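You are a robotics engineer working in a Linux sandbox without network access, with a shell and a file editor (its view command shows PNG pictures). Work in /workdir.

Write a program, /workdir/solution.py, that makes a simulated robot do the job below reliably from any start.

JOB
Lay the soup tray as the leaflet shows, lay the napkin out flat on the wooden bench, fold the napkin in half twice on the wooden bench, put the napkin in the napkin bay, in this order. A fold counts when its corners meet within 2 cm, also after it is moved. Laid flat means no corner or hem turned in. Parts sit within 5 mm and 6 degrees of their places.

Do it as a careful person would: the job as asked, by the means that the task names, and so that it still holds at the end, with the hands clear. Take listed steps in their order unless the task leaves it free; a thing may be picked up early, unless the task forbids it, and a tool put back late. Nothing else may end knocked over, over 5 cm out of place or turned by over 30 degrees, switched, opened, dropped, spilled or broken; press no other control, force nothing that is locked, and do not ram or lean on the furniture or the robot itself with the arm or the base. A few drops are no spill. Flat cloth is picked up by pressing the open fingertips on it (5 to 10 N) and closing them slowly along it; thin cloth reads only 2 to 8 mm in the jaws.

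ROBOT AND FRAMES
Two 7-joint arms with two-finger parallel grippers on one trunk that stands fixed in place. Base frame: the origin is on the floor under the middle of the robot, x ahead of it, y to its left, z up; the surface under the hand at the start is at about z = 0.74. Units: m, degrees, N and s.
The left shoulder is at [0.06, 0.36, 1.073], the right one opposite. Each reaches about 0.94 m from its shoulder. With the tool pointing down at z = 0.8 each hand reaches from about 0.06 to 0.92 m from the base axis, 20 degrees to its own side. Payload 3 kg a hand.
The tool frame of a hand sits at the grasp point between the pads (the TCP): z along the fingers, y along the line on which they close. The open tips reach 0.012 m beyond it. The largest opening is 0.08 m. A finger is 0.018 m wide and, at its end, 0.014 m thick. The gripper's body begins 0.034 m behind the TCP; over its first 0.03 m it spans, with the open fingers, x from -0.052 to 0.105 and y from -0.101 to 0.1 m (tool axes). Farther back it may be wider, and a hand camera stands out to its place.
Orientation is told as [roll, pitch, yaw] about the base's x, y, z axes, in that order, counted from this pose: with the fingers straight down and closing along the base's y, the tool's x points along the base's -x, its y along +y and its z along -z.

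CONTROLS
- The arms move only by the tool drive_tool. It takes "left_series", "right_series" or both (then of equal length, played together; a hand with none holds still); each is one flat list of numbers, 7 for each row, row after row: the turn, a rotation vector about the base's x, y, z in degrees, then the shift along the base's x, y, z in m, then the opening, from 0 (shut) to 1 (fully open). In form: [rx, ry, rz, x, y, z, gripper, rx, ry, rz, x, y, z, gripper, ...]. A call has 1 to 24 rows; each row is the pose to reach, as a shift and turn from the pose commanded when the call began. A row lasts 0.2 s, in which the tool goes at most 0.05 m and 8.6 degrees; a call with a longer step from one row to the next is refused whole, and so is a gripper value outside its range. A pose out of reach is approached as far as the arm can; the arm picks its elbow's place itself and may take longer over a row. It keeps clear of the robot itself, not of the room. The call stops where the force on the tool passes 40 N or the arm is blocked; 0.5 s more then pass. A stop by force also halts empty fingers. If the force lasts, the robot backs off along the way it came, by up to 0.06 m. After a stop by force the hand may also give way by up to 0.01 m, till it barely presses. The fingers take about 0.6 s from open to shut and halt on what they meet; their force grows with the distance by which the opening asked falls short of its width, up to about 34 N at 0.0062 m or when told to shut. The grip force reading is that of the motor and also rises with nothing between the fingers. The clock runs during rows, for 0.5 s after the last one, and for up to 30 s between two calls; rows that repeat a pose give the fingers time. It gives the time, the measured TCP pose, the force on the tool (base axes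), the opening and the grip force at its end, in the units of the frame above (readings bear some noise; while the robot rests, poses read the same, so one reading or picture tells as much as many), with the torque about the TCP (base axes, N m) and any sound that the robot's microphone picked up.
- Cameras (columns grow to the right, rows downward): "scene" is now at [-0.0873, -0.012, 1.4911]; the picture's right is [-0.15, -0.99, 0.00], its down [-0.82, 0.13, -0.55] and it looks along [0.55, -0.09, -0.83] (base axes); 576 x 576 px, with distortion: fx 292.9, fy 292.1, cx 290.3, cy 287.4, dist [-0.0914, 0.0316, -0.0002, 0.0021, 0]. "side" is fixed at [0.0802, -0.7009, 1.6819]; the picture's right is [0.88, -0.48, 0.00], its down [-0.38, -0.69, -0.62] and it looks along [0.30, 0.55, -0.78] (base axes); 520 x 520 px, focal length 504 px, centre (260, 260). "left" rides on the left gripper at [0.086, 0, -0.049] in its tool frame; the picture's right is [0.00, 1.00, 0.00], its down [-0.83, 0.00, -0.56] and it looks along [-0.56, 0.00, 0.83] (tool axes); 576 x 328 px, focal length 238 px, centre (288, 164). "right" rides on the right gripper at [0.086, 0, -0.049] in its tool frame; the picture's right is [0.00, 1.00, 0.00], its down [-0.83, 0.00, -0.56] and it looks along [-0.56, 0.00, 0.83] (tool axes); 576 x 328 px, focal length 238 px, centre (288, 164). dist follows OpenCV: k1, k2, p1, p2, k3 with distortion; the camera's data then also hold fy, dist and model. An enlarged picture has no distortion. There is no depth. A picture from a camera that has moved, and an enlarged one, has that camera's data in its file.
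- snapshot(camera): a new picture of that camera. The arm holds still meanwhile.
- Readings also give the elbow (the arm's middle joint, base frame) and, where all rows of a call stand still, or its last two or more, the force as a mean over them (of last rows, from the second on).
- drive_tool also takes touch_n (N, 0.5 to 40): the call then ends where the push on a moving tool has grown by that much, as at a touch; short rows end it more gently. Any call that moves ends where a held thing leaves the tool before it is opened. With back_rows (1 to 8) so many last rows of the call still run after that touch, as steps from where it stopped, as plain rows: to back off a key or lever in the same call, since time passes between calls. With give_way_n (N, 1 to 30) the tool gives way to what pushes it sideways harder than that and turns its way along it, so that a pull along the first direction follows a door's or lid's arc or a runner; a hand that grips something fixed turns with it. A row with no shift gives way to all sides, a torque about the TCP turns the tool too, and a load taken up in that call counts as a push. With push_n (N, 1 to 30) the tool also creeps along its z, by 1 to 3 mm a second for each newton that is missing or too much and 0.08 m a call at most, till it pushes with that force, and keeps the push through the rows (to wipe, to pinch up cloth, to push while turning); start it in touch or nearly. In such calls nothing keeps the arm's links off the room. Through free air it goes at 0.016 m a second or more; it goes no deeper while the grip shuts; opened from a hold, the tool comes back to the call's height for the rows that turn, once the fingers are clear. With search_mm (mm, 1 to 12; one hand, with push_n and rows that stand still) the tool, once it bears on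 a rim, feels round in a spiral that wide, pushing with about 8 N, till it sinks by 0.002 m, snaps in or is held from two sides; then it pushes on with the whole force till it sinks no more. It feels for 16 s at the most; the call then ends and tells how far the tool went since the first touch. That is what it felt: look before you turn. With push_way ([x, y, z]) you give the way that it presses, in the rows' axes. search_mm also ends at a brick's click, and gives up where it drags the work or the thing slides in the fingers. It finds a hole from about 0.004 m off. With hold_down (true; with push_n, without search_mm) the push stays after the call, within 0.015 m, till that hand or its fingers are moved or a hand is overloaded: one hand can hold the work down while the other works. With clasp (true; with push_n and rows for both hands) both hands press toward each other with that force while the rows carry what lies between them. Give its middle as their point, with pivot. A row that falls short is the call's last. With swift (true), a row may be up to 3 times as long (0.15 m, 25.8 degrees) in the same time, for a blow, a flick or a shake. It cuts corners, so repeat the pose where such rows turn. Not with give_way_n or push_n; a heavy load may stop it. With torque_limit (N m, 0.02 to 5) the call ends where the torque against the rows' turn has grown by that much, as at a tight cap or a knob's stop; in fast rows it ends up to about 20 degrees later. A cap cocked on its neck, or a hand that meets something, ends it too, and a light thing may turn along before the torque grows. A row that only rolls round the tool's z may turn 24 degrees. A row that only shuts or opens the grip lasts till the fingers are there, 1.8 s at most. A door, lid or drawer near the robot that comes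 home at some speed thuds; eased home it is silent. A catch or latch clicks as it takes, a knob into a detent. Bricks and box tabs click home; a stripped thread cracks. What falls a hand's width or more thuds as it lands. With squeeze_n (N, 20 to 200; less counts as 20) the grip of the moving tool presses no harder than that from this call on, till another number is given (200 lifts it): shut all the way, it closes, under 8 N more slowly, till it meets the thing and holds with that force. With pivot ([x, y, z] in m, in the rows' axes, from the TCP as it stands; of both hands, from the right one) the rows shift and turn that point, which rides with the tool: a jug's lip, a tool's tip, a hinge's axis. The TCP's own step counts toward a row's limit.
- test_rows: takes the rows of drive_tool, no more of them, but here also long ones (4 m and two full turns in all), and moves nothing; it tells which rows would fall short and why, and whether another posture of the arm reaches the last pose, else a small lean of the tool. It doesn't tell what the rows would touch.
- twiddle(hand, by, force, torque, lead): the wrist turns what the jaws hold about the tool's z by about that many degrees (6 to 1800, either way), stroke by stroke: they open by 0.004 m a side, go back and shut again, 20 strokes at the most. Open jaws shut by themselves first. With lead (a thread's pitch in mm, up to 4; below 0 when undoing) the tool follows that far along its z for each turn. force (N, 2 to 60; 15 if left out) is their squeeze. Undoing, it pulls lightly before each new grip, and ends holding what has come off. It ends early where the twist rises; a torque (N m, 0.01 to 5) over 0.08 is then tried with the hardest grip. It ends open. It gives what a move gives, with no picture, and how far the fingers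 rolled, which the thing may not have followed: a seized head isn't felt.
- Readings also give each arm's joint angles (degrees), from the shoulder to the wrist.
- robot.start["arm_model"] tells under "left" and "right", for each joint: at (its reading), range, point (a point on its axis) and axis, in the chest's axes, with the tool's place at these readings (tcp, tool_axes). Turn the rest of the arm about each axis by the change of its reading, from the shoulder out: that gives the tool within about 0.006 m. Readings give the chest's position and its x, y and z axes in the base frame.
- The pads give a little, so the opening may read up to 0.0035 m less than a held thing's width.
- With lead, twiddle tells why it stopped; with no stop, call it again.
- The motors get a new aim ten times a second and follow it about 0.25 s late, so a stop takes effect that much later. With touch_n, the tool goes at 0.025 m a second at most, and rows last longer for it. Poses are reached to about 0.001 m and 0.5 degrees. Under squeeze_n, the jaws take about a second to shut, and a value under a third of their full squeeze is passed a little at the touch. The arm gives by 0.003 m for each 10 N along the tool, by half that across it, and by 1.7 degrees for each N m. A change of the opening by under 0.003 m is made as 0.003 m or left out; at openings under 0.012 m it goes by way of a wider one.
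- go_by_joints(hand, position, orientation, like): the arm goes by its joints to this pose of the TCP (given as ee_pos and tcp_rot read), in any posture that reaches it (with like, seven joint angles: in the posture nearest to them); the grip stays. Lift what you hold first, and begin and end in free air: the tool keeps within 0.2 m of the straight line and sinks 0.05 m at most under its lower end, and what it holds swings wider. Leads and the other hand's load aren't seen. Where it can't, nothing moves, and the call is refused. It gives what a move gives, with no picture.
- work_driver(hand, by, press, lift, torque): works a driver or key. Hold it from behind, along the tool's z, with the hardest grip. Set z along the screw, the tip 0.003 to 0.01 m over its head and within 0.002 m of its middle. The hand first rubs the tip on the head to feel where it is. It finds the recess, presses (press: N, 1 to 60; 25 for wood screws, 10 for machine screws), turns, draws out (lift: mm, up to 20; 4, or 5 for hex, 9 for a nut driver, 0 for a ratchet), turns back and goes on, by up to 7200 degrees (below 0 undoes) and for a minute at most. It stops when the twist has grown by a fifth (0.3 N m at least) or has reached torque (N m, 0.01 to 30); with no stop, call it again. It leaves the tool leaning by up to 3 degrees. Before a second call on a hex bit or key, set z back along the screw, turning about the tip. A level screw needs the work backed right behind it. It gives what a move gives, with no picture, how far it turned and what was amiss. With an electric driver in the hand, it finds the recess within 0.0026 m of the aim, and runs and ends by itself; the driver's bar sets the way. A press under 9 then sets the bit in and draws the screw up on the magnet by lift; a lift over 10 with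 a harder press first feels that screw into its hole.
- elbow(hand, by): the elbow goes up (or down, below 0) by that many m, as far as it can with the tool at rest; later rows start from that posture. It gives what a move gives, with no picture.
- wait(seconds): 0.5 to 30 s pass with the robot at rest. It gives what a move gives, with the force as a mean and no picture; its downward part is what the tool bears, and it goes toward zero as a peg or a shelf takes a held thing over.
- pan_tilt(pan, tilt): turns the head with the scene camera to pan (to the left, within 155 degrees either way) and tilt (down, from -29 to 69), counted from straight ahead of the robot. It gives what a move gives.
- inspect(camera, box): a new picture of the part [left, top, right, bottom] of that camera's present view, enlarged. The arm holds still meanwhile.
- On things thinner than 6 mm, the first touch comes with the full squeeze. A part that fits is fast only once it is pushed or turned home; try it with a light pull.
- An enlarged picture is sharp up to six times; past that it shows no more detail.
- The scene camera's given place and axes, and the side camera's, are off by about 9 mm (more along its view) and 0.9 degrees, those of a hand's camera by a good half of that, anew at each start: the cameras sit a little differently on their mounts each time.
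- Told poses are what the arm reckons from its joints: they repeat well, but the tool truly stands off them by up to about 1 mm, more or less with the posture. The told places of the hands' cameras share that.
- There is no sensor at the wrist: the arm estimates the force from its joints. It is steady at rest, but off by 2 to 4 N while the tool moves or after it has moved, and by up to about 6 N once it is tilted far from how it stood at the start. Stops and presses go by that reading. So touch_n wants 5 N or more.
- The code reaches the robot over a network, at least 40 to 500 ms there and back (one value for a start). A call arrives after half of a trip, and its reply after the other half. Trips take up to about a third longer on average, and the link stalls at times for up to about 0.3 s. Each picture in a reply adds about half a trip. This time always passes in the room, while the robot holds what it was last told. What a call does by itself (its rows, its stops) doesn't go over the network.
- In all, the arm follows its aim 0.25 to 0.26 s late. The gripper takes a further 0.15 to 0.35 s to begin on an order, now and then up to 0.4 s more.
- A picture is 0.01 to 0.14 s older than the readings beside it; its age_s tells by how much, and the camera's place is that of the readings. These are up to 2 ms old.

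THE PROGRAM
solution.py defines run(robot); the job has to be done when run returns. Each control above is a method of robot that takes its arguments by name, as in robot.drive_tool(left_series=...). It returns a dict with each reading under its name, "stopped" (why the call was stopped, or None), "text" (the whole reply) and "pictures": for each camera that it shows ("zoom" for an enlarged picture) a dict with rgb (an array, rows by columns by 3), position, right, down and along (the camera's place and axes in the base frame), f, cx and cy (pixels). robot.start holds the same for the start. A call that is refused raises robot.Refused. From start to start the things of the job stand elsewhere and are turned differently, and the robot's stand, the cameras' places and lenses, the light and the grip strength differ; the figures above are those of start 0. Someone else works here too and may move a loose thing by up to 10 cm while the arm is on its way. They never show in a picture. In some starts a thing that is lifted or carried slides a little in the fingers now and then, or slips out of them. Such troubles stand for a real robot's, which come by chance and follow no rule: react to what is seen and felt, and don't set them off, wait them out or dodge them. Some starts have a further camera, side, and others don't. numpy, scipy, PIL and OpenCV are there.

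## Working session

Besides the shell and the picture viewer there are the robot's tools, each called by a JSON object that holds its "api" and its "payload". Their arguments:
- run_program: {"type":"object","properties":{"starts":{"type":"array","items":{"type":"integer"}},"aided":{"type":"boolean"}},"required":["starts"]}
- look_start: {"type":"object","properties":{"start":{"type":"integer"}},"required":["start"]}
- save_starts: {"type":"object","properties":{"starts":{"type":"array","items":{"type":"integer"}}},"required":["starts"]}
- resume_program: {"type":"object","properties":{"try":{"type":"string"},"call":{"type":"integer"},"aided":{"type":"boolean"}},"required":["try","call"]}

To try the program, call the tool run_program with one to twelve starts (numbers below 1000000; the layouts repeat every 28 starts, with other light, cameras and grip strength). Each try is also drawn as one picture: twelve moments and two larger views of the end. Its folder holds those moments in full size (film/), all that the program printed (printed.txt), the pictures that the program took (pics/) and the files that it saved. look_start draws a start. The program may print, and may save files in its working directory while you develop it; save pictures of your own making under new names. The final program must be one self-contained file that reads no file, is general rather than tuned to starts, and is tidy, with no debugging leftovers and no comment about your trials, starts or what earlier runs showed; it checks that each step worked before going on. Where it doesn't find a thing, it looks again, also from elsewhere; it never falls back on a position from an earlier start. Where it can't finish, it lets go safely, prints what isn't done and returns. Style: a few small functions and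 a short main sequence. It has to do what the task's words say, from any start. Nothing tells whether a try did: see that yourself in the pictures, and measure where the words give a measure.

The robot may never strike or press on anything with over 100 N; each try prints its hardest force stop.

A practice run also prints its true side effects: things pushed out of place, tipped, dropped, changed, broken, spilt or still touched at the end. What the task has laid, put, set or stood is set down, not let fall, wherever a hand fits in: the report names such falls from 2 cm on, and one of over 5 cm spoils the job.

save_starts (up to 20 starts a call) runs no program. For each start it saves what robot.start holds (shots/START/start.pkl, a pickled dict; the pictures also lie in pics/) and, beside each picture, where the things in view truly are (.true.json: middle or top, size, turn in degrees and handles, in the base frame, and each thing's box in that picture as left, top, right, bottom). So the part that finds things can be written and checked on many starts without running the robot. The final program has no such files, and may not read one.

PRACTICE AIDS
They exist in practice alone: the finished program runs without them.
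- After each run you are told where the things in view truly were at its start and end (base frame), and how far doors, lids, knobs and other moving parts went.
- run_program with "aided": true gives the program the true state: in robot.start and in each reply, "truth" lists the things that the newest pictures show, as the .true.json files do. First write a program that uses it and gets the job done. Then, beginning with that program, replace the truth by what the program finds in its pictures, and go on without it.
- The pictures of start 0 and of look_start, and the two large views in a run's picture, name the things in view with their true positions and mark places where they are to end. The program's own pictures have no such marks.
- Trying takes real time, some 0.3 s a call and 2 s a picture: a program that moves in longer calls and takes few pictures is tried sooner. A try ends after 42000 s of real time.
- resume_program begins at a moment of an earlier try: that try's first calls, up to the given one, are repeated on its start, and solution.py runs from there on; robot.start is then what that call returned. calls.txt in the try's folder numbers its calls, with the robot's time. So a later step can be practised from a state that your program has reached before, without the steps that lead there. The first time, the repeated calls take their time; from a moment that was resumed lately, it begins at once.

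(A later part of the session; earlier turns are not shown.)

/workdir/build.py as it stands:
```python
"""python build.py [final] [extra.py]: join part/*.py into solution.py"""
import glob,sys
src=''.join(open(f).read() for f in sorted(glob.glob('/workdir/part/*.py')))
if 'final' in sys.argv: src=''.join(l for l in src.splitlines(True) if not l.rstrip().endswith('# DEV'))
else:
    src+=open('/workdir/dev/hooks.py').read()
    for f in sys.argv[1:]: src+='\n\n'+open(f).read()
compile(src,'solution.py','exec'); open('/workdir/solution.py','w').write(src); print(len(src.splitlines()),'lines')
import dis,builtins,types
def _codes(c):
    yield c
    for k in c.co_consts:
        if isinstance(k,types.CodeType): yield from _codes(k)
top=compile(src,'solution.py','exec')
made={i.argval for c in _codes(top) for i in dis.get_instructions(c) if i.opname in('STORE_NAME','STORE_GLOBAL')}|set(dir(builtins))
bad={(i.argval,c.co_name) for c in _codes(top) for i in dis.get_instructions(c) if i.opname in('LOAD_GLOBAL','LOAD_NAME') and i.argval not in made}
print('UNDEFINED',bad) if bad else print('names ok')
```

{"api": "run_program", "payload": {"starts": [32,40,119,116,78,114,60,68,91,67,95,69], "aided": true}}

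```text
start 32: the program crashed; ended at 437 s after 222 calls; force stops 0; side effects: none; picture: runs/118_start32/film.png
truly, at the start (base frame, m): soup tray middle [0.407, -0.07, 0.751], turned -90.0 degrees; straw bowl stand middle [0.328, -0.379, 0.762], turned -90.0 degrees; clay soup bowl middle [0.306, -0.55, 0.781], turned -68.0 degrees; soup bowl lid middle [0.443, -0.463, 0.771], turned -90.0 degrees; sauce dish middle [0.556, -0.407, 0.767], turned 140.0 degrees; sauce dish middle [0.575, -0.515, 0.767], turned -90.0 degrees; sauce dish middle [0.447, -0.589, 0.757], turned -46.0 degrees; cork coaster middle [0.434, -0.359, 0.757], turned -90.0 degrees; red clay tumbler middle [0.669, -0.376, 0.776], turned 114.0 degrees; salt shaker middle [0.671, -0.511, 0.769], turned -133.0 degrees; napkin middle [0.813, 0.384, 0.757], its own corners [[0.787, 0.36, 0.741], [0.762, 0.389, 0.758], [0.758, 0.452, 0.742], [0.905, 0.324, 0.741]], 28% lying open; wooden bench top [0.63, -0.1, 0.74], turned -90.0 degrees; napkin bay top [0.361, -0.008, 0.746], turned -90.0 degrees; tray leaflet middle [0.732, -0.098, 0.873], turned -91.0 degrees; table ware board middle [0.44, -0.445, 0.745], turned -90.0 degrees; yellow t-shirt middle [0.769, -0.635, 0.775], its own corners (two of the hem, then the upper outer ends) [[0.689, -0.63, 0.742], [0.764, -0.612, 0.741], [0.786, -0.733, 0.741], [0.709, -0.562, 0.743]], the middle of its top edge [0.861, -0.687, 0.742], 17% lying open
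truly, at the end (base frame, m): soup tray middle [0.407, -0.07, 0.751], turned -90.0 degrees; straw bowl stand middle [0.328, -0.379, 0.762], turned -90.0 degrees; clay soup bowl middle [0.306, -0.55, 0.781], turned -68.0 degrees; soup bowl lid middle [0.443, -0.463, 0.771], turned -90.0 degrees; sauce dish middle [0.556, -0.407, 0.767], turned 140.0 degrees; sauce dish middle [0.575, -0.515, 0.767], turned -90.0 degrees; sauce dish middle [0.447, -0.589, 0.757], turned -46.0 degrees; cork coaster middle [0.434, -0.359, 0.757], turned -90.0 degrees; red clay tumbler middle [0.669, -0.376, 0.776], turned 114.0 degrees; salt shaker middle [0.671, -0.511, 0.769], turned -133.0 degrees; napkin middle [0.56, 0.249, 0.745], its own corners [[0.64, 0.408, 0.755], [0.403, 0.275, 0.741], [0.528, 0.095, 0.752], [0.593, 0.165, 0.746]], 52% lying open; wooden bench top [0.63, -0.1, 0.74], turned -90.0 degrees; napkin bay top [0.361, -0.008, 0.746], turned -90.0 degrees; table ware board middle [0.44, -0.445, 0.745], turned -90.0 degrees; tray leaflet middle [0.732, -0.098, 0.873], turned -91.0 degrees
128 s: Trying again, because the fingers missed the napkin.
168 s: Trying again, because the fingers missed the napkin.
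Traceback (most recent call last):
  File "solution.py", line 2424, in run
    raise SystemError('practice only')
SystemError: practice only

start 40: the program crashed; ended at 457 s after 215 calls; force stops 0; side effects: none; picture: runs/118_start40/film.png
truly, at the start (base frame, m): soup tray middle [0.433, -0.073, 0.751], turned 5.0 degrees; straw bowl stand middle [0.305, -0.374, 0.762], turned 52.0 degrees; clay soup bowl middle [0.305, -0.55, 0.781], turned 17.0 degrees; soup bowl lid middle [0.443, -0.463, 0.771], turned -90.0 degrees; sauce dish middle [0.602, -0.441, 0.767], turned 36.0 degrees; sauce dish middle [0.547, -0.539, 0.767], turned 5.0 degrees; sauce dish middle [0.464, -0.588, 0.757], turned 120.0 degrees; cork coaster middle [0.425, -0.344, 0.757], turned 43.0 degrees; red clay tumbler middle [0.518, -0.359, 0.786], turned -90.0 degrees; salt shaker middle [0.647, -0.364, 0.756], turned 85.0 degrees; napkin middle [0.851, 0.368, 0.756], its own corners [[0.838, 0.332, 0.741], [0.773, 0.366, 0.748], [0.772, 0.422, 0.743], [0.939, 0.353, 0.741]], 27% lying open; wooden bench top [0.63, -0.1, 0.74], turned -90.0 degrees; napkin bay top [0.375, -0.125, 0.746], turned 5.0 degrees; tray leaflet middle [0.768, -0.048, 0.873], turned -81.0 degrees; table ware board middle [0.44, -0.445, 0.745], turned -90.0 degrees
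truly, at the end (base frame, m): soup tray middle [0.433, -0.073, 0.751], turned 5.0 degrees; straw bowl stand middle [0.305, -0.374, 0.762], turned 52.0 degrees; clay soup bowl middle [0.305, -0.55, 0.781], turned 17.0 degrees; soup bowl lid middle [0.443, -0.463, 0.771], turned -90.0 degrees; sauce dish middle [0.602, -0.441, 0.767], turned 36.0 degrees; sauce dish middle [0.547, -0.539, 0.767], turned 5.0 degrees; sauce dish middle [0.464, -0.588, 0.757], turned 120.0 degrees; cork coaster middle [0.425, -0.344, 0.757], turned 43.0 degrees; red clay tumbler middle [0.518, -0.359, 0.786], turned -90.0 degrees; salt shaker middle [0.647, -0.364, 0.756], turned 85.0 degrees; napkin middle [0.526, 0.369, 0.742], its own corners [[0.317, 0.355, 0.753], [0.541, 0.17, 0.754], [0.708, 0.368, 0.741], [0.509, 0.524, 0.741]], 94% lying open; wooden bench top [0.63, -0.1, 0.74], turned -90.0 degrees; napkin bay top [0.375, -0.125, 0.746], turned 5.0 degrees; table ware board middle [0.44, -0.445, 0.745], turned -90.0 degrees
377 s: A corner stays as it is, because the napkin's corner is out of reach.
Traceback (most recent call last):
  File "solution.py", line 2424, in run
    raise SystemError('practice only')
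SystemError: practice only

start 119: the program crashed; ended at 418 s after 210 calls; force stops 0; side effects: none; picture: runs/118_start119/film.png
truly, at the start (base frame, m): soup tray middle [0.43, -0.229, 0.751], turned 174.0 degrees; straw bowl stand middle [0.281, -0.474, 0.762], turned -120.0 degrees; clay soup bowl middle [0.307, -0.649, 0.781], turned 22.0 degrees; soup bowl lid middle [0.443, -0.563, 0.771], turned -90.0 degrees; sauce dish middle [0.636, -0.483, 0.757], turned 121.0 degrees; sauce dish middle [0.575, -0.615, 0.767], turned -90.0 degrees; sauce dish middle [0.498, -0.635, 0.767], turned -90.0 degrees; cork coaster middle [0.407, -0.458, 0.757], turned 45.0 degrees; red clay tumbler middle [0.518, -0.459, 0.786], turned -90.0 degrees; salt shaker middle [0.671, -0.554, 0.769], turned 79.0 degrees; napkin middle [0.759, 0.253, 0.754], its own corners [[0.721, 0.243, 0.741], [0.693, 0.318, 0.745], [0.721, 0.322, 0.746], [0.822, 0.145, 0.741]], 29% lying open; wooden bench top [0.63, -0.2, 0.74], turned -90.0 degrees; napkin bay top [0.497, -0.188, 0.746], turned 174.0 degrees; tray leaflet middle [0.753, -0.102, 0.873], turned -92.0 degrees; table ware board middle [0.44, -0.545, 0.745], turned -90.0 degrees
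truly, at the end (base frame, m): soup tray middle [0.43, -0.229, 0.751], turned 174.0 degrees; straw bowl stand middle [0.281, -0.474, 0.762], turned -120.0 degrees; clay soup bowl middle [0.307, -0.649, 0.781], turned 22.0 degrees; soup bowl lid middle [0.443, -0.563, 0.771], turned -90.0 degrees; sauce dish middle [0.636, -0.483, 0.757], turned 121.0 degrees; sauce dish middle [0.575, -0.615, 0.767], turned -90.0 degrees; sauce dish middle [0.498, -0.635, 0.767], turned -90.0 degrees; cork coaster middle [0.407, -0.458, 0.757], turned 45.0 degrees; red clay tumbler middle [0.518, -0.459, 0.786], turned -90.0 degrees; salt shaker middle [0.671, -0.554, 0.769], turned 79.0 degrees; napkin middle [0.493, 0.25, 0.744], its own corners [[0.647, 0.384, 0.741], [0.631, 0.182, 0.743], [0.366, 0.161, 0.741], [0.341, 0.386, 0.744]], 77% lying open; wooden bench top [0.63, -0.2, 0.74], turned -90.0 degrees; napkin bay top [0.497, -0.188, 0.746], turned 174.0 degrees; tray leaflet middle [0.753, -0.102, 0.873], turned -92.0 degrees
Traceback (most recent call last):
  File "solution.py", line 2424, in run
    raise SystemError('practice only')
SystemError: practice only

start 116: the program crashed; ended at 442 s after 241 calls; force stops 0; side effects: none; picture: runs/118_start116/film.png
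truly, at the start (base frame, m): soup tray middle [0.407, -0.07, 0.751], turned -90.0 degrees; straw bowl stand middle [0.328, -0.379, 0.762], turned -90.0 degrees; clay soup bowl middle [0.306, -0.55, 0.781], turned -68.0 degrees; soup bowl lid middle [0.443, -0.463, 0.771], turned -90.0 degrees; sauce dish middle [0.556, -0.407, 0.767], turned 140.0 degrees; sauce dish middle [0.575, -0.515, 0.767], turned -90.0 degrees; sauce dish middle [0.447, -0.589, 0.757], turned -46.0 degrees; cork coaster middle [0.434, -0.359, 0.757], turned -90.0 degrees; red clay tumbler middle [0.669, -0.376, 0.776], turned 114.0 degrees; salt shaker middle [0.671, -0.511, 0.769], turned -133.0 degrees; napkin middle [0.813, 0.383, 0.757], its own corners [[0.787, 0.36, 0.741], [0.762, 0.388, 0.758], [0.759, 0.452, 0.742], [0.905, 0.324, 0.741]], 28% lying open; wooden bench top [0.63, -0.1, 0.74], turned -90.0 degrees; napkin bay top [0.361, -0.008, 0.746], turned -90.0 degrees; tray leaflet middle [0.731, -0.099, 0.873], turned -91.0 degrees; table ware board middle [0.44, -0.445, 0.745], turned -90.0 degrees
truly, at the end (base frame, m): soup tray middle [0.407, -0.07, 0.751], turned -90.0 degrees; straw bowl stand middle [0.328, -0.379, 0.762], turned -90.0 degrees; clay soup bowl middle [0.306, -0.55, 0.781], turned -68.0 degrees; soup bowl lid middle [0.443, -0.463, 0.771], turned -90.0 degrees; sauce dish middle [0.556, -0.407, 0.767], turned 140.0 degrees; sauce dish middle [0.575, -0.515, 0.767], turned -90.0 degrees; sauce dish middle [0.447, -0.589, 0.757], turned -46.0 degrees; cork coaster middle [0.434, -0.359, 0.757], turned -90.0 degrees; red clay tumbler middle [0.669, -0.376, 0.776], turned 114.0 degrees; salt shaker middle [0.671, -0.511, 0.769], turned -133.0 degrees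; napkin middle [0.546, 0.35, 0.741], its own corners [[0.547, 0.137, 0.741], [0.332, 0.343, 0.741], [0.542, 0.566, 0.742], [0.741, 0.353, 0.741]], 100% lying open; wooden bench top [0.63, -0.1, 0.74], turned -90.0 degrees; napkin bay top [0.361, -0.008, 0.746], turned -90.0 degrees; table ware board middle [0.44, -0.445, 0.745], turned -90.0 degrees; tray leaflet middle [0.731, -0.099, 0.873], turned -91.0 degrees
432 s: A corner stays as it is, because the napkin's corner is turned under.
Traceback (most recent call last):
  File "solution.py", line 2424, in run
    raise SystemError('practice only')
SystemError: practice only

start 78: the program crashed; ended at 404 s after 176 calls; force stops 0; side effects: none; picture: runs/118_start78/film.png
truly, at the start (base frame, m): soup tray middle [0.479, -0.099, 0.751], turned 107.0 degrees; straw bowl stand middle [0.378, -0.379, 0.762], turned -90.0 degrees; clay soup bowl middle [0.382, -0.507, 0.781], turned -90.0 degrees; soup bowl lid middle [0.493, -0.463, 0.771], turned -90.0 degrees; sauce dish middle [0.625, -0.425, 0.767], turned -90.0 degrees; sauce dish middle [0.615, -0.555, 0.767], turned 92.0 degrees; sauce dish middle [0.548, -0.535, 0.767], turned -90.0 degrees; cork coaster middle [0.484, -0.359, 0.757], turned -90.0 degrees; red clay tumbler middle [0.721, -0.405, 0.776], turned 157.0 degrees; salt shaker middle [0.679, -0.492, 0.769], turned 6.0 degrees; napkin middle [0.812, 0.377, 0.757], its own corners [[0.798, 0.33, 0.74], [0.737, 0.368, 0.742], [0.76, 0.524, 0.741], [0.913, 0.341, 0.741]], 33% lying open; wooden bench top [0.68, -0.1, 0.74], turned -90.0 degrees; napkin bay top [0.541, -0.145, 0.746], turned 107.0 degrees; tray leaflet middle [0.807, -0.134, 0.873], turned -96.0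 degrees; table ware board middle [0.49, -0.445, 0.745], turned -90.0 degrees
truly, at the end (base frame, m): soup tray middle [0.479, -0.099, 0.751], turned 107.0 degrees; straw bowl stand middle [0.378, -0.379, 0.762], turned -90.0 degrees; clay soup bowl middle [0.382, -0.507, 0.781], turned -90.0 degrees; soup bowl lid middle [0.493, -0.463, 0.771], turned -90.0 degrees; sauce dish middle [0.625, -0.425, 0.767], turned -90.0 degrees; sauce dish middle [0.615, -0.555, 0.767], turned 92.0 degrees; sauce dish middle [0.548, -0.535, 0.767], turned -90.0 degrees; cork coaster middle [0.484, -0.359, 0.757], turned -90.0 degrees; red clay tumbler middle [0.721, -0.405, 0.776], turned 157.0 degrees; salt shaker middle [0.679, -0.492, 0.769], turned 6.0 degrees; napkin middle [0.565, 0.328, 0.747], its own corners [[0.529, 0.316, 0.749], [0.389, 0.243, 0.741], [0.687, 0.209, 0.742], [0.734, 0.366, 0.741]], 63% lying open; wooden bench top [0.68, -0.1, 0.74], turned -90.0 degrees; napkin bay top [0.541, -0.145, 0.746], turned 107.0 degrees; table ware board middle [0.49, -0.445, 0.745], turned -90.0 degrees
276 s: Trying again, because the napkin could not be set down.
Traceback (most recent call last):
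  File "solution.py", line 2424, in run
    raise SystemError('practice only')
SystemError: practice only

start 114: the program crashed; ended at 626 s after 309 calls; force stops 0; side effects: none; picture: runs/118_start114/film.png
truly, at the start (base frame, m): soup tray middle [0.454, -0.131, 0.751], turned -90.0 degrees; straw bowl stand middle [0.387, -0.369, 0.762], turned -91.0 degrees; clay soup bowl middle [0.362, -0.5, 0.781], turned 9.0 degrees; soup bowl lid middle [0.499, -0.455, 0.771], turned -91.0 degrees; sauce dish middle [0.632, -0.421, 0.767], turned -91.0 degrees; sauce dish middle [0.598, -0.49, 0.767], turned 99.0 degrees; sauce dish middle [0.476, -0.571, 0.763], turned -171.0 degrees; cork coaster middle [0.493, -0.351, 0.757], turned -91.0 degrees; red clay tumbler middle [0.577, -0.353, 0.786], turned -91.0 degrees; salt shaker middle [0.714, -0.437, 0.769], turned 73.0 degrees; napkin middle [0.806, 0.385, 0.757], its own corners [[0.781, 0.355, 0.741], [0.749, 0.398, 0.771], [0.765, 0.471, 0.751], [0.897, 0.318, 0.741]], 29% lying open; wooden bench top [0.68, -0.1, 0.74], turned -90.0 degrees; napkin bay top [0.407, -0.069, 0.746], turned -90.0 degrees; tray leaflet middle [0.765, 0.02, 0.873], turned -96.0 degrees; table ware board middle [0.497, -0.437, 0.745], turned -91.0 degrees
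truly, at the end (base frame, m): soup tray middle [0.454, -0.131, 0.751], turned -90.0 degrees; straw bowl stand middle [0.387, -0.369, 0.762], turned -91.0 degrees; clay soup bowl middle [0.362, -0.5, 0.781], turned 9.0 degrees; soup bowl lid middle [0.499, -0.455, 0.771], turned -91.0 degrees; sauce dish middle [0.632, -0.421, 0.767], turned -91.0 degrees; sauce dish middle [0.598, -0.49, 0.767], turned 99.0 degrees; sauce dish middle [0.476, -0.571, 0.763], turned -171.0 degrees; cork coaster middle [0.493, -0.351, 0.757], turned -91.0 degrees; red clay tumbler middle [0.577, -0.353, 0.786], turned -91.0 degrees; salt shaker middle [0.714, -0.437, 0.769], turned 73.0 degrees; napkin middle [0.411, -0.062, 0.752], its own corners [[0.458, 0.022, 0.747], [0.453, 0.021, 0.747], [0.457, 0.018, 0.749], [0.46, 0.021, 0.748]], 23% lying open; wooden bench top [0.68, -0.1, 0.74], turned -90.0 degrees; napkin bay top [0.407, -0.069, 0.746], turned -90.0 degrees; table ware board middle [0.497, -0.437, 0.745], turned -91.0 degrees
330 s: A corner stays as it is, because the napkin's corner is turned under.
353 s: A corner stays as it is, because the napkin's corner is turned under.
425 s: The napkin lies flat.
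Traceback (most recent call last):
  File "solution.py", line 2424, in run
    raise SystemError('practice only')
SystemError: practice only

start 60: the program crashed; ended at 426 s after 205 calls; force stops 0; side effects: none; picture: runs/118_start60/film.png
truly, at the start (base frame, m): soup tray middle [0.407, -0.07, 0.751], turned -90.0 degrees; straw bowl stand middle [0.328, -0.379, 0.762], turned -90.0 degrees; clay soup bowl middle [0.306, -0.55, 0.781], turned -68.0 degrees; soup bowl lid middle [0.443, -0.463, 0.771], turned -90.0 degrees; sauce dish middle [0.556, -0.407, 0.767], turned 140.0 degrees; sauce dish middle [0.575, -0.515, 0.767], turned -90.0 degrees; sauce dish middle [0.447, -0.589, 0.757], turned -46.0 degrees; cork coaster middle [0.434, -0.359, 0.757], turned -90.0 degrees; red clay tumbler middle [0.669, -0.376, 0.776], turned 114.0 degrees; salt shaker middle [0.671, -0.511, 0.769], turned -133.0 degrees; napkin middle [0.813, 0.384, 0.757], its own corners [[0.787, 0.36, 0.741], [0.762, 0.389, 0.758], [0.758, 0.452, 0.742], [0.905, 0.324, 0.741]], 28% lying open; wooden bench top [0.63, -0.1, 0.74], turned -90.0 degrees; napkin bay top [0.361, -0.008, 0.746], turned -90.0 degrees; tray leaflet middle [0.732, -0.098, 0.873], turned -91.0 degrees; table ware board middle [0.44, -0.445, 0.745], turned -90.0 degrees; yellow t-shirt middle [0.769, -0.635, 0.775], its own corners (two of the hem, then the upper outer ends) [[0.689, -0.63, 0.742], [0.764, -0.612, 0.741], [0.786, -0.733, 0.741], [0.709, -0.562, 0.743]], the middle of its top edge [0.861, -0.687, 0.742], 17% lying open
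truly, at the end (base frame, m): soup tray middle [0.407, -0.07, 0.751], turned -90.0 degrees; straw bowl stand middle [0.328, -0.379, 0.762], turned -90.0 degrees; clay soup bowl middle [0.306, -0.55, 0.781], turned -68.0 degrees; soup bowl lid middle [0.443, -0.463, 0.771], turned -90.0 degrees; sauce dish middle [0.556, -0.407, 0.767], turned 140.0 degrees; sauce dish middle [0.575, -0.515, 0.767], turned -90.0 degrees; sauce dish middle [0.447, -0.589, 0.757], turned -46.0 degrees; cork coaster middle [0.434, -0.359, 0.757], turned -90.0 degrees; red clay tumbler middle [0.669, -0.376, 0.776], turned 114.0 degrees; salt shaker middle [0.671, -0.511, 0.769], turned -133.0 degrees; napkin middle [0.548, 0.332, 0.747], its own corners [[0.661, 0.498, 0.741], [0.595, 0.276, 0.762], [0.488, 0.209, 0.741], [0.604, 0.228, 0.741]], 38% lying open; wooden bench top [0.63, -0.1, 0.74], turned -90.0 degrees; napkin bay top [0.361, -0.008, 0.746], turned -90.0 degrees; table ware board middle [0.44, -0.445, 0.745], turned -90.0 degrees; tray leaflet middle [0.732, -0.098, 0.873], turned -91.0 degrees
373 s: Trying again, because the fingers missed the napkin.
414 s: Trying again, because the fingers missed the napkin.
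Traceback (most recent call last):
  File "solution.py", line 2424, in run
    raise SystemError('practice only')
SystemError: practice only

start 68: the program crashed; ended at 511 s after 220 calls; force stops 0; side effects: none; picture: runs/118_start68/film.png
truly, at the start (base frame, m): soup tray middle [0.433, -0.073, 0.751], turned 5.0 degrees; straw bowl stand middle [0.305, -0.374, 0.762], turned 52.0 degrees; clay soup bowl middle [0.305, -0.55, 0.781], turned 17.0 degrees; soup bowl lid middle [0.443, -0.463, 0.771], turned -90.0 degrees; sauce dish middle [0.602, -0.441, 0.767], turned 36.0 degrees; sauce dish middle [0.547, -0.539, 0.767], turned 5.0 degrees; sauce dish middle [0.464, -0.588, 0.757], turned 120.0 degrees; cork coaster middle [0.425, -0.344, 0.757], turned 43.0 degrees; red clay tumbler middle [0.518, -0.359, 0.786], turned -90.0 degrees; salt shaker middle [0.647, -0.364, 0.756], turned 85.0 degrees; napkin middle [0.851, 0.368, 0.756], its own corners [[0.838, 0.332, 0.741], [0.773, 0.366, 0.748], [0.772, 0.422, 0.743], [0.939, 0.353, 0.741]], 27% lying open; wooden bench top [0.63, -0.1, 0.74], turned -90.0 degrees; napkin bay top [0.375, -0.125, 0.746], turned 5.0 degrees; tray leaflet middle [0.768, -0.048, 0.873], turned -81.0 degrees; table ware board middle [0.44, -0.445, 0.745], turned -90.0 degrees
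truly, at the end (base frame, m): soup tray middle [0.433, -0.073, 0.751], turned 5.0 degrees; straw bowl stand middle [0.305, -0.374, 0.762], turned 52.0 degrees; clay soup bowl middle [0.305, -0.55, 0.781], turned 17.0 degrees; soup bowl lid middle [0.443, -0.463, 0.771], turned -90.0 degrees; sauce dish middle [0.602, -0.441, 0.767], turned 36.0 degrees; sauce dish middle [0.547, -0.539, 0.767], turned 5.0 degrees; sauce dish middle [0.464, -0.588, 0.757], turned 120.0 degrees; cork coaster middle [0.425, -0.344, 0.757], turned 43.0 degrees; red clay tumbler middle [0.518, -0.359, 0.786], turned -90.0 degrees; salt shaker middle [0.647, -0.364, 0.756], turned 85.0 degrees; napkin middle [0.525, 0.344, 0.742], its own corners [[0.515, 0.556, 0.741], [0.368, 0.321, 0.741], [0.533, 0.131, 0.741], [0.739, 0.358, 0.741]], 98% lying open; wooden bench top [0.63, -0.1, 0.74], turned -90.0 degrees; napkin bay top [0.375, -0.125, 0.746], turned 5.0 degrees; table ware board middle [0.44, -0.445, 0.745], turned -90.0 degrees
Traceback (most recent call last):
  File "solution.py", line 2424, in run
    raise SystemError('practice only')
SystemError: practice only

start 91: the program crashed; ended at 644 s after 290 calls; force stops 0; side effects: none; picture: runs/118_start91/film.png
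truly, at the start (base frame, m): soup tray middle [0.43, -0.229, 0.751], turned 174.0 degrees; straw bowl stand middle [0.281, -0.474, 0.762], turned -120.0 degrees; clay soup bowl middle [0.307, -0.649, 0.781], turned 21.0 degrees; soup bowl lid middle [0.443, -0.563, 0.771], turned -90.0 degrees; sauce dish middle [0.636, -0.483, 0.757], turned 120.0 degrees; sauce dish middle [0.575, -0.615, 0.767], turned -90.0 degrees; sauce dish middle [0.498, -0.635, 0.767], turned -90.0 degrees; cork coaster middle [0.407, -0.458, 0.757], turned 45.0 degrees; red clay tumbler middle [0.518, -0.459, 0.786], turned -90.0 degrees; salt shaker middle [0.671, -0.554, 0.769], turned 79.0 degrees; napkin middle [0.759, 0.253, 0.754], its own corners [[0.721, 0.242, 0.741], [0.693, 0.317, 0.745], [0.721, 0.322, 0.746], [0.822, 0.145, 0.741]], 29% lying open; wooden bench top [0.63, -0.2, 0.74], turned -90.0 degrees; napkin bay top [0.497, -0.188, 0.746], turned 174.0 degrees; table ware board middle [0.44, -0.545, 0.745], turned -90.0 degrees; tray leaflet middle [0.753, -0.103, 0.873], turned -92.0 degrees
truly, at the end (base frame, m): soup tray middle [0.43, -0.229, 0.751], turned 174.0 degrees; straw bowl stand middle [0.281, -0.474, 0.762], turned -120.0 degrees; clay soup bowl middle [0.307, -0.649, 0.781], turned 21.0 degrees; soup bowl lid middle [0.443, -0.563, 0.771], turned -90.0 degrees; sauce dish middle [0.636, -0.483, 0.757], turned 120.0 degrees; sauce dish middle [0.575, -0.615, 0.767], turned -90.0 degrees; sauce dish middle [0.498, -0.635, 0.767], turned -90.0 degrees; cork coaster middle [0.407, -0.458, 0.757], turned 45.0 degrees; red clay tumbler middle [0.518, -0.459, 0.786], turned -90.0 degrees; salt shaker middle [0.671, -0.554, 0.769], turned 79.0 degrees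; napkin middle [0.498, -0.182, 0.752], its own corners [[0.562, -0.108, 0.747], [0.563, -0.104, 0.747], [0.561, -0.108, 0.75], [0.561, -0.107, 0.747]], 24% lying open; wooden bench top [0.63, -0.2, 0.74], turned -90.0 degrees; napkin bay top [0.497, -0.188, 0.746], turned 174.0 degrees; table ware board middle [0.44, -0.545, 0.745], turned -90.0 degrees
124 s: Trying again, because the fingers missed the napkin.
423 s: The napkin lies flat.
Traceback (most recent call last):
  File "solution.py", line 2424, in run
    raise SystemError('practice only')
SystemError: practice only

start 67: the program crashed; ended at 389 s after 211 calls; force stops 0; side effects: none; picture: runs/118_start67/film.png
truly, at the start (base frame, m): soup tray middle [0.439, 0.071, 0.751], turned -75.0 degrees; straw bowl stand middle [0.305, -0.295, 0.762], turned -86.0 degrees; clay soup bowl middle [0.296, -0.448, 0.781], turned -156.0 degrees; soup bowl lid middle [0.425, -0.371, 0.771], turned -86.0 degrees; sauce dish middle [0.566, -0.275, 0.767], turned 21.0 degrees; sauce dish middle [0.56, -0.414, 0.767], turned -86.0 degrees; sauce dish middle [0.553, -0.487, 0.757], turned 91.0 degrees; cork coaster middle [0.409, -0.268, 0.757], turned -86.0 degrees; red clay tumbler middle [0.489, -0.255, 0.786], turned 1.0 degrees; salt shaker middle [0.648, -0.347, 0.769], turned -42.0 degrees; napkin middle [0.774, 0.465, 0.754], its own corners [[0.736, 0.44, 0.741], [0.691, 0.497, 0.753], [0.79, 0.608, 0.741], [0.866, 0.377, 0.741]], 37% lying open; wooden bench top [0.63, 0.0, 0.74], turned -90.0 degrees; napkin bay top [0.377, 0.119, 0.746], turned -75.0 degrees; tray leaflet middle [0.778, 0.004, 0.873], turned -88.0 degrees; table ware board middle [0.421, -0.354, 0.745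], turned -86.0 degrees
truly, at the end (base frame, m): soup tray middle [0.439, 0.071, 0.751], turned -75.0 degrees; straw bowl stand middle [0.385, -0.046, 0.758], turned -38.0 degrees; clay soup bowl middle [0.386, -0.046, 0.782], turned -91.0 degrees; soup bowl lid middle [0.386, -0.047, 0.827], turned -38.0 degrees; sauce dish middle [0.506, 0.211, 0.763], turned 100.0 degrees; sauce dish middle [0.524, 0.139, 0.763], turned -38.0 degrees; sauce dish middle [0.543, 0.066, 0.763], turned 145.0 degrees; cork coaster middle [0.493, -0.023, 0.753], turned -57.0 degrees; red clay tumbler middle [0.493, -0.023, 0.792], turned 2.0 degrees; salt shaker middle [0.575, -0.015, 0.775], turned -12.0 degrees; napkin middle [0.774, 0.465, 0.754], its own corners [[0.736, 0.44, 0.741], [0.691, 0.497, 0.753], [0.79, 0.608, 0.741], [0.866, 0.377, 0.741]], 37% lying open; wooden bench top [0.63, 0.0, 0.74], turned -90.0 degrees; napkin bay top [0.377, 0.119, 0.746], turned -75.0 degrees; table ware board middle [0.421, -0.354, 0.745], turned -86.0 degrees; yellow t-shirt middle [0.769, -0.535, 0.775], its own corners (two of the hem, then the upper outer ends) [[0.689, -0.53, 0.742], [0.764, -0.512, 0.741], [0.786, -0.633, 0.741], [0.709, -0.462, 0.743]], the middle of its top edge [0.861, -0.587, 0.742], 17% lying open
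Traceback (most recent call last):
  File "solution.py", line 2424, in run
    raise SystemError('practice only')
SystemError: practice only

start 95: the program crashed; ended at 359 s after 211 calls; force stops 0; side effects: none; picture: runs/118_start95/film.png
truly, at the start (base frame, m): soup tray middle [0.439, 0.071, 0.751], turned -75.0 degrees; straw bowl stand middle [0.305, -0.295, 0.762], turned -86.0 degrees; clay soup bowl middle [0.296, -0.448, 0.781], turned -156.0 degrees; soup bowl lid middle [0.425, -0.371, 0.771], turned -86.0 degrees; sauce dish middle [0.566, -0.275, 0.767], turned 21.0 degrees; sauce dish middle [0.56, -0.415, 0.767], turned -86.0 degrees; sauce dish middle [0.553, -0.487, 0.757], turned 91.0 degrees; cork coaster middle [0.409, -0.268, 0.757], turned -86.0 degrees; red clay tumbler middle [0.489, -0.255, 0.786], turned 1.0 degrees; salt shaker middle [0.648, -0.347, 0.769], turned -42.0 degrees; napkin middle [0.774, 0.465, 0.754], its own corners [[0.736, 0.44, 0.741], [0.692, 0.497, 0.753], [0.79, 0.607, 0.741], [0.866, 0.376, 0.741]], 37% lying open; wooden bench top [0.63, 0.0, 0.74], turned -90.0 degrees; napkin bay top [0.377, 0.119, 0.746], turned -75.0 degrees; tray leaflet middle [0.778, 0.003, 0.873], turned -88.0 degrees; table ware board middle [0.421, -0.354, 0.745], turned -86.0 degrees
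truly, at the end (base frame, m): soup tray middle [0.439, 0.071, 0.751], turned -75.0 degrees; straw bowl stand middle [0.385, -0.046, 0.758], turned -39.0 degrees; clay soup bowl middle [0.386, -0.047, 0.782], turned -92.0 degrees; soup bowl lid middle [0.387, -0.048, 0.827], turned -39.0 degrees; sauce dish middle [0.505, 0.211, 0.763], turned 99.0 degrees; sauce dish middle [0.524, 0.14, 0.763], turned -38.0 degrees; sauce dish middle [0.544, 0.066, 0.763], turned 145.0 degrees; cork coaster middle [0.492, -0.024, 0.753], turned -56.0 degrees; red clay tumbler middle [0.492, -0.024, 0.792], turned 1.0 degrees; salt shaker middle [0.575, -0.016, 0.775], turned -12.0 degrees; napkin middle [0.774, 0.465, 0.754], its own corners [[0.736, 0.44, 0.741], [0.692, 0.497, 0.753], [0.79, 0.607, 0.741], [0.866, 0.376, 0.741]], 37% lying open; wooden bench top [0.63, 0.0, 0.74], turned -90.0 degrees; napkin bay top [0.377, 0.119, 0.746], turned -75.0 degrees; table ware board middle [0.421, -0.354, 0.745], turned -86.0 degrees; yellow t-shirt middle [0.769, -0.535, 0.775], its own corners (two of the hem, then the upper outer ends) [[0.688, -0.53, 0.742], [0.764, -0.512, 0.741], [0.785, -0.633, 0.741], [0.708, -0.462, 0.743]], the middle of its top edge [0.861, -0.587, 0.742], 17% lying open
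Traceback (most recent call last):
  File "solution.py", line 2424, in run
    raise SystemError('practice only')
SystemError: practice only

start 69: the program crashed; ended at 682 s after 344 calls; force stops 0; side effects: none; picture: runs/118_start69/film.png
truly, at the start (base frame, m): soup tray middle [0.462, -0.02, 0.751], turned 87.0 degrees; straw bowl stand middle [0.328, -0.379, 0.762], turned -90.0 degrees; clay soup bowl middle [0.284, -0.579, 0.778], turned 178.0 degrees; soup bowl lid middle [0.443, -0.463, 0.771], turned -90.0 degrees; sauce dish middle [0.681, -0.464, 0.757], turned 21.0 degrees; sauce dish middle [0.541, -0.559, 0.767], turned 68.0 degrees; sauce dish middle [0.413, -0.584, 0.762], turned -105.0 degrees; cork coaster middle [0.434, -0.359, 0.757], turned -90.0 degrees; red clay tumbler middle [0.518, -0.359, 0.786], turned -90.0 degrees; salt shaker middle [0.65, -0.393, 0.757], turned 80.0 degrees; napkin middle [0.815, 0.351, 0.755], its own corners [[0.795, 0.305, 0.741], [0.729, 0.351, 0.741], [0.773, 0.383, 0.772], [0.936, 0.32, 0.742]], 33% lying open; wooden bench top [0.63, -0.1, 0.74], turned -90.0 degrees; napkin bay top [0.505, -0.085, 0.746], turned 87.0 degrees; tray leaflet middle [0.773, -0.177, 0.873], turned -94.0 degrees; table ware board middle [0.44, -0.445, 0.745], turned -90.0 degrees
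truly, at the end (base frame, m): soup tray middle [0.462, -0.02, 0.751], turned 87.0 degrees; straw bowl stand middle [0.549, 0.076, 0.758], turned 19.0 degrees; clay soup bowl middle [0.548, 0.078, 0.782], turned -16.0 degrees; soup bowl lid middle [0.549, 0.077, 0.827], turned -36.0 degrees; sauce dish middle [0.36, -0.059, 0.763], turned 57.0 degrees; sauce dish middle [0.364, 0.014, 0.763], turned 140.0 degrees; sauce dish middle [0.356, -0.135, 0.763], turned -76.0 degrees; cork coaster middle [0.44, 0.086, 0.753], turned 42.0 degrees; red clay tumbler middle [0.44, 0.086, 0.792], turned -17.0 degrees; salt shaker middle [0.359, 0.103, 0.775], turned -44.0 degrees; napkin middle [0.815, 0.351, 0.755], its own corners [[0.795, 0.305, 0.741], [0.729, 0.351, 0.741], [0.773, 0.383, 0.772], [0.936, 0.32, 0.742]], 33% lying open; wooden bench top [0.63, -0.1, 0.74], turned -90.0 degrees; napkin bay top [0.505, -0.085, 0.746], turned 87.0 degrees; table ware board middle [0.44, -0.445, 0.745], turned -90.0 degrees; yellow t-shirt middle [0.769, -0.635, 0.775], its own corners (two of the hem, then the upper outer ends) [[0.689, -0.63, 0.742], [0.764, -0.612, 0.741], [0.786, -0.733, 0.741], [0.709, -0.562, 0.743]], the middle of its top edge [0.861, -0.687, 0.742], 17% lying open
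Traceback (most recent call last):
  File "solution.py", line 2424, in run
    raise SystemError('practice only')
SystemError: practice only
```

```bash
cd /workdir && cp final_115.py solution.py; for d in runs/118_start*; do echo "== ${d#runs/}"; grep -h -E -A0 '^STAGE [23]|unpatted|^pat|^overhang|CRASH|UNFINISHED|TROUBLE|DONE|Error' $d/log.txt | cut -c1-200; done
```

```text
== 118_start114
TROUBLE the napkin's corner is turned under
--
TROUBLE the napkin's corner is turned under
--
  unpatted (0.08 0.0799) NAP open 0.26 top 0.751 d [4, 4, 6, 2, 5, 5] K [[652, 303, 742], [649, 305, 741], [648, 305, 745], [651, 301, 742]]
pat [0.6496 0.3041] (0.025 0 0) 2.5
--
overhang [0.031 0.029]
STAGE 2 t=543 NAP open 0.26 top 0.751 d [3, 3, 5, 2, 4, 5] K [[652, 303, 742], [650, 305, 741], [649, 305, 744], [652, 301, 743]]
--
  unpatted (0.08 0.0799) NAP open 0.23 top 0.779 d [5, 6, 5, 2, 5, 7] K [[458, 22, 748], [453, 21, 747], [457, 17, 749], [460, 21, 748]]
pat [0.4602 0.018] (0.025 0 0) 2.8
--
overhang [0.029 0.032]
--
STAGE 3 t=619 NAP open 0.23 top 0.779 d [5, 5, 4, 2, 5, 7] K [[458, 22, 747], [453, 21, 747], [457, 18, 749], [460, 21, 748]]
--
DONE
== 118_start116
TROUBLE the napkin's corner is turned under
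--
UNFINISHED out of practice time
== 118_start119
UNFINISHED out of practice time
== 118_start32
TROUBLE the fingers missed the napkin
--
TROUBLE the fingers missed the napkin
--
UNFINISHED out of practice time
== 118_start40
TROUBLE the napkin's corner is out of reach
--
UNFINISHED out of practice time
== 118_start60
TROUBLE the fingers missed the napkin
--
TROUBLE the fingers missed the napkin
--
UNFINISHED out of practice time
== 118_start67
pat [0.4788 0.0588] (0.025 240 0) 2.8
--
pat [0.4367 0.2203] (0.025 0 0) 2.8
--
pat [0.2753 0.1782] (0.035 0 0) 4.405
--
pat [0.3173 0.0168] (0.025 165 14) 4.55
== 118_start68
UNFINISHED out of practice time
== 118_start69
pat [0.4268 0.0028] (0.025 45 0) 3.678
--
pat [0.4166 -0.1637] (0.025 0 0) 2.8
--
pat [0.5832 -0.1739] (0.025 0 0) 2.804
--
pat [0.5934 -0.0074] (0.025 255 14) 5.55
== 118_start78
TROUBLE the napkin could not be set down
--
UNFINISHED out of practice time
== 118_start91
TROUBLE the fingers missed the napkin
--
  unpatted (0.08 0.08) NAP open 0.26 top 0.754 d [8, 5, 6, 2, 6, 8] K [[635, 206, 742], [643, 206, 741], [640, 209, 744], [635, 208, 741]]
pat [0.641 0.2091] (0.025 0 0) 2.5
--
overhang [0.031 0.03]
STAGE 2 t=549 NAP open 0.26 top 0.754 d [8, 5, 5, 2, 6, 7] K [[635, 206, 742], [643, 206, 741], [640, 209, 744], [636, 208, 741]]
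--
  unpatted (0.08 0.08) NAP open 0.24 top 0.779 d [4, 5, 3, 1, 3, 4] K [[562, -108, 747], [563, -104, 747], [561, -108, 750], [561, -107, 747]]
pat [0.5627 -0.1078] (0.025 0 0) 2.8
--
overhang [0.032 0.031]
--
STAGE 3 t=636 NAP open 0.24 top 0.779 d [4, 5, 3, 1, 3, 4] K [[562, -108, 747], [563, -104, 747], [561, -108, 750], [561, -107, 747]]
--
DONE
== 118_start95
pat [0.4787 0.0592] (0.025 240 0) 2.8
--
pat [0.436 0.2205] (0.025 0 0) 2.8
--
pat [0.2747 0.1779] (0.035 0 0) 4.412
--
pat [0.3173 0.0166] (0.025 165 14) 4.55
```

```bash
cd /workdir; for s in 114 91 67 95 69; do grep -h "touch_n" runs/118_start$s/log.txt | tail -4 | grep "(l " | cut -c1-170; done; python build.py final && rm -rf part_119 && cp -r part part_119 && cp solution.py final_119.py && sed -n '/^def pat/,/^def serve_napkin/p' solution.py | grep -v '^$' | cut -c1-170; grep -n -i -E "note\(|note_|_D\[|truth|DEV|open\(" solution.py; awk '{ if (length($0)>m) m=length($0) } END {print m}' solution.py
```

```text
  go t=265.6 r=695 stopped in row 8 (left hand): the force on the tool changed by as much as was asked; the commanded pose now lies on the row's line, as far along as the
  go t=388.4 r=906  {'touch_n': 5} (l [0.6338 0.4717 1.03] [-0.2 0 -129.9] err 1.6 [-4.6 -3.3 0.8] 0.002 30.9) (r [0.4455 0.2487 1.03] [0.2 -0.1 49.8] err 1 [3.6 3.7 0.9]
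  go t=538.6 r=1179  {'touch_n': 7} (l [0.6327 0.3217 0.7551] [0 -0.3 -0.1] err 1.7 [-3.6 1.1 4.6] 0 34.2)
  go t=613.2 r=1340 stopped in row 5 (left hand): the force on the tool changed by as much as was asked; the commanded pose now lies on the row's line, as far along as th
  go t=309.7 r=771 stopped in row 6 (right hand): the force on the tool changed by as much as was asked; the commanded pose now lies on the row's line, as far along as th
  go t=381.9 r=923  {'touch_n': 5} (l [0.6501 0.3159 1.03] [0 -0.2 -129.8] err 0.5 [-1.8 -1.4 -1.2] 0.0021 18) (r [0.4613 0.0918 1.03] [0 0.3 49.8] err 0.9 [2 2.1 -0.1] 0
  go t=543.5 r=1210 stopped in row 5 (left hand): the force on the tool changed by as much as was asked; the commanded pose now lies on the row's line, as far along as th
  go t=628.8 r=1365 stopped in row 5 (left hand): the force on the tool changed by as much as was asked; the commanded pose now lies on the row's line, as far along as th
  go t=339.3 r=385  {'touch_n': 7} (l [0.4569 0.071 0.7599] [0.1 -0.1 -120.3] err 0.7 [0 0.5 -1.2] 0 31.4)
  go t=351.6 r=394  {'touch_n': 7} (l [0.4244 0.199 0.7595] [-0.2 0.1 0.2] err 0.4 [1 -0.4 0.3] 0 31.5)
  go t=361.7 r=401  {'touch_n': 7} (l [0.3056 0.1614 0.7587] [0.4 0 0] err 1.2 [-0.3 0.1 -0.7] 0 31.2)
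  go t=378.4 r=414  {'touch_n': 7} (l [0.3271 0.0393 0.7623] [-0.2 14.2 164.7] err 0.9 [0.4 0.7 -0.8] 0 31.6)
  go t=312.1 r=359  {'touch_n': 7} (l [0.4576 0.0714 0.7599] [0.1 0.2 -119.9] err 0.8 [-0.6 -1.1 1.3] 0 17.7)
  go t=323.6 r=367  {'touch_n': 7} (l [0.4229 0.1988 0.759] [0.1 -0.2 0] err 0.8 [2.2 -1.9 0.4] 0 17.7)
  go t=333.0 r=375  {'touch_n': 7} (l [0.3045 0.1608 0.7595] [0.1 0.2 0.2] err 0.7 [0.3 -3.8 0.7] 0 18.1)
  go t=349.2 r=388  {'touch_n': 7} (l [0.3276 0.039 0.7615] [0.1 13.9 164.9] err 0.5 [0.7 -1.6 -1.3] 0 17.5)
  go t=644.3 r=673  {'touch_n': 7} (l [0.4436 -0.0157 0.7591] [0.1 0 45] err 0.5 [-0.4 0.3 0.3] 0 28)
  go t=654.1 r=680  {'touch_n': 7} (l [0.4353 -0.1476 0.7597] [0 -0.3 -0.2] err 0.5 [-0.8 0.3 0.5] 0 28.4)
  go t=663.0 r=686  {'touch_n': 7} (l [0.5661 -0.1555 0.7594] [-0.1 0 -0.1] err 0.6 [0.6 -0.8 0.8] 0 27.8)
  go t=675.0 r=695  {'touch_n': 7} (l [0.5742 -0.026 0.7617] [0 13.8 -105] err 0.9 [0.8 -1.2 1.4] 0 28)
2193 lines
names ok
def pat(bench, tip, out):
    """Press the folded napkin flat with the shut left fingers behind its corners, which point along out, if there is room for the hand."""
    def pose(depth, yaw, lean):
        return fingertips(tip - depth * out, bench.levels(tip - depth * out)[0] - BENCH + 0.0015 + 0.00016 * abs(lean), tool(yaw, lean))
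    def cost(option):
        position, rotation = pose(*option)
        points = np.vstack([hand_points(0) @ rotation.T + position + 0.003 * UP, wrist_points("left", position, rotation)])
        strained = strain("left", position, rotation)
        return relief.crowding(points) + 1.5 * strained ** 2 + 40 * max(strained - 0.9, 0) + abs(option[2]) / 8 + 100 * option[0]
    relief = bench.relief()
    option = min(itertools.product((0.025, 0.035, 0.045), range(0, 360, 15), (0, -14, 14, -28, 28)), key=cost)
    if cost(option) < 12:
        position, rotation = pose(*option)
        hover(bench, {"left": (position + 0.025 * UP, rotation)}, 0.0)
        descend(bench.arms, "left", position, rotation)
        bench.arms.go({"left": (bench.arms.pose("left")[0] + 0.025 * UP,)}, step=0.01)
        withdraw(bench)
def close_corners(bench, quarter, out):
    """Pat down the folded napkin's corners, which point along out, and see that they meet. Returns the napkin."""
    pat(bench, quarter.farthest(out), out)
    quarter = look_at_napkin(bench, quarter.middle, 0.26)
    tip = quarter.farthest(out)
    require(quarter.enlarged(bench.arms, tip - 0.03 * out, 0.075).overhang(tip, out) < 0.017, "the napkin's corners do not meet")
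    return quarter
def fold_again(bench, strip, side):
    """Take the strip's left end by its faces and roll it over onto its right end."""
    arms, corners = bench.arms, bring_to_edge(bench, strip, 90)
    start, back = take_by_faces(bench, corners, side, ASIDE), unit((corners[:1:-1] - corners[:2]).sum(0))
    way, end = heading(back), 2 * (corners.mean(0) - start) @ back - SHORTFALL
    course = back + side * DRIFT / end * unit(corners[0] - corners[1])
    arc = [fingertips(start + run * course, z, tool(way + 90), way, tilt) for run, z, tilt in (
        (0.01, 0.02, -56), (0.04, 0.04, -25), (0.09, 0.045, -10), (0.14, 0.04, -5), (end - 0.04, 0.03, 0), (end - 0.01, 0.02, 5),
        (end, 0.018, 15), (end, 0.022, 25))]
    stopped = arms.go(*({"left": pose} for pose in arc), step=0.02, hold=1)
    require(not stopped and holding(arms) == ["left"], "the napkin could not be turned over")
    let_slip(bench, {"left": arc[-1][0] - 0.03 * arc[-1][1][:, 2]})
    quarter = look_at_napkin(bench, corners.mean(0) + SIDE / 4 * back, 0.26)
    require(np.all(abs(sides_of(quarter.corners(90)) - SIDE / 2) < 0.012), "the second fold is not even")
    quarter = close_corners(bench, quarter, towards(way + 45 * side))
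    require(quarter.is_smooth(), "a flap is turned back in the second fold")
    return quarter
def plan_bay(bench, hang, aside):
    """The poses that lay the napkin into the bay, same side up, and leave it; it hangs so far below the fingers, so far to one side."""
    def poses(way, tilt):
        end = on_tray(bench.tray, BAY) + (hang - SIDE / 4 - 0.01) * towards(way) + 0.75 * aside * towards(way - 90)
        steps = [(-hang - 0.008, 0.27), (-hang - 0.008, hang + 0.02), (-hang, hang - 0.002), (-hang / 2 + 0.012, hang / 2 + 0.022),
                 (0, 0.025 + max(tilt, 0) / 2000), (0.045, 0.055)]
        return [fingertips(end + run * towards(way), z + FLOOR - BENCH, tool(way - 90), way, tilt) for run, z in steps]
    def cost(option):
        way = poses(*option)
        strained = max(strain("left", *pose) for pose in way[1:])
        crowding = max(relief.crowding(hand_points(GAPE) @ rotation.T + position) for position, rotation in way[2:])
        return crowding + 1.5 * strained ** 2 + 40 * max(strained - 0.9, 0) + (40 - option[1]) / 5
    relief = bench.relief()
    options = list(itertools.product(bench.tray[2] + np.arange(0, 360, 90), (40, 33, 26, 18, 10, 0, -12)))
    return poses(*min(options, key=cost))
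def put_in_bay(bench, quarter, side):
    """Take the folded napkin by its faces next to its corners, and lay it into the bay. Returns which way its corners point."""
    arms, corners = bench.arms, bring_to_edge(bench, quarter, 90 - 90 * side)
    bench.follow_tray("left", bench.view("left", bench.tray, 0.34, heading(at(bench.tray, 0) - SHOULDER["left"]), 10))
    start = take_by_faces(bench, corners, side, 0.045)
    way = heading((corners[:2] - corners[:1:-1]).sum(0))
    poses = plan_bay(bench, (start - corners[2:].mean(0)) @ towards(way), (start - corners.mean(0)) @ towards(way - 90))
    lift = [fingertips(start - back * towards(way), z, tool(way - 90), way, tilt)
            for back, z, tilt in ((0.005, 0.03, 50), (0.08, 0.12, 15), (0.12, 0.27, 0))]
    arms.go(*({"left": pose} for pose in lift), step=0.025)
    bench.travel("left", *eased("left", *poses[0]))
    stopped = arms.go({"left": poses[1]}, step=0.035, hold=3) or arms.go(*({"left": pose} for pose in poses[2:-1]), step=0.015, hold=1)
    require(not stopped and holding(arms) == ["left"], "the napkin could not be carried")
    let_slip(bench, {"left": poses[-1][0]})
    return towards(heading(poses[-1][0] - poses[-2][0]) - 45 * side)
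def check_bay(bench, out):
    """See that the napkin lies folded within its bay; its corners point along out."""
    sheet = look_at_napkin(bench, on_tray(bench.tray, BAY), 0.26)
    corners, reach = sheet.corners(bench.tray[2]), abs(in_tray(bench.tray, sheet.outline) - BAY).max()
    require(reach < 0.11 and 0.09 < sides_of(corners).min() and sides_of(corners).max() < 0.19, "the napkin did not come to lie well in its bay")
    require(close_corners(bench, sheet, out).is_smooth(0.65), "a flap of the napkin is turned back in its bay")
def serve_napkin(bench):
150
```

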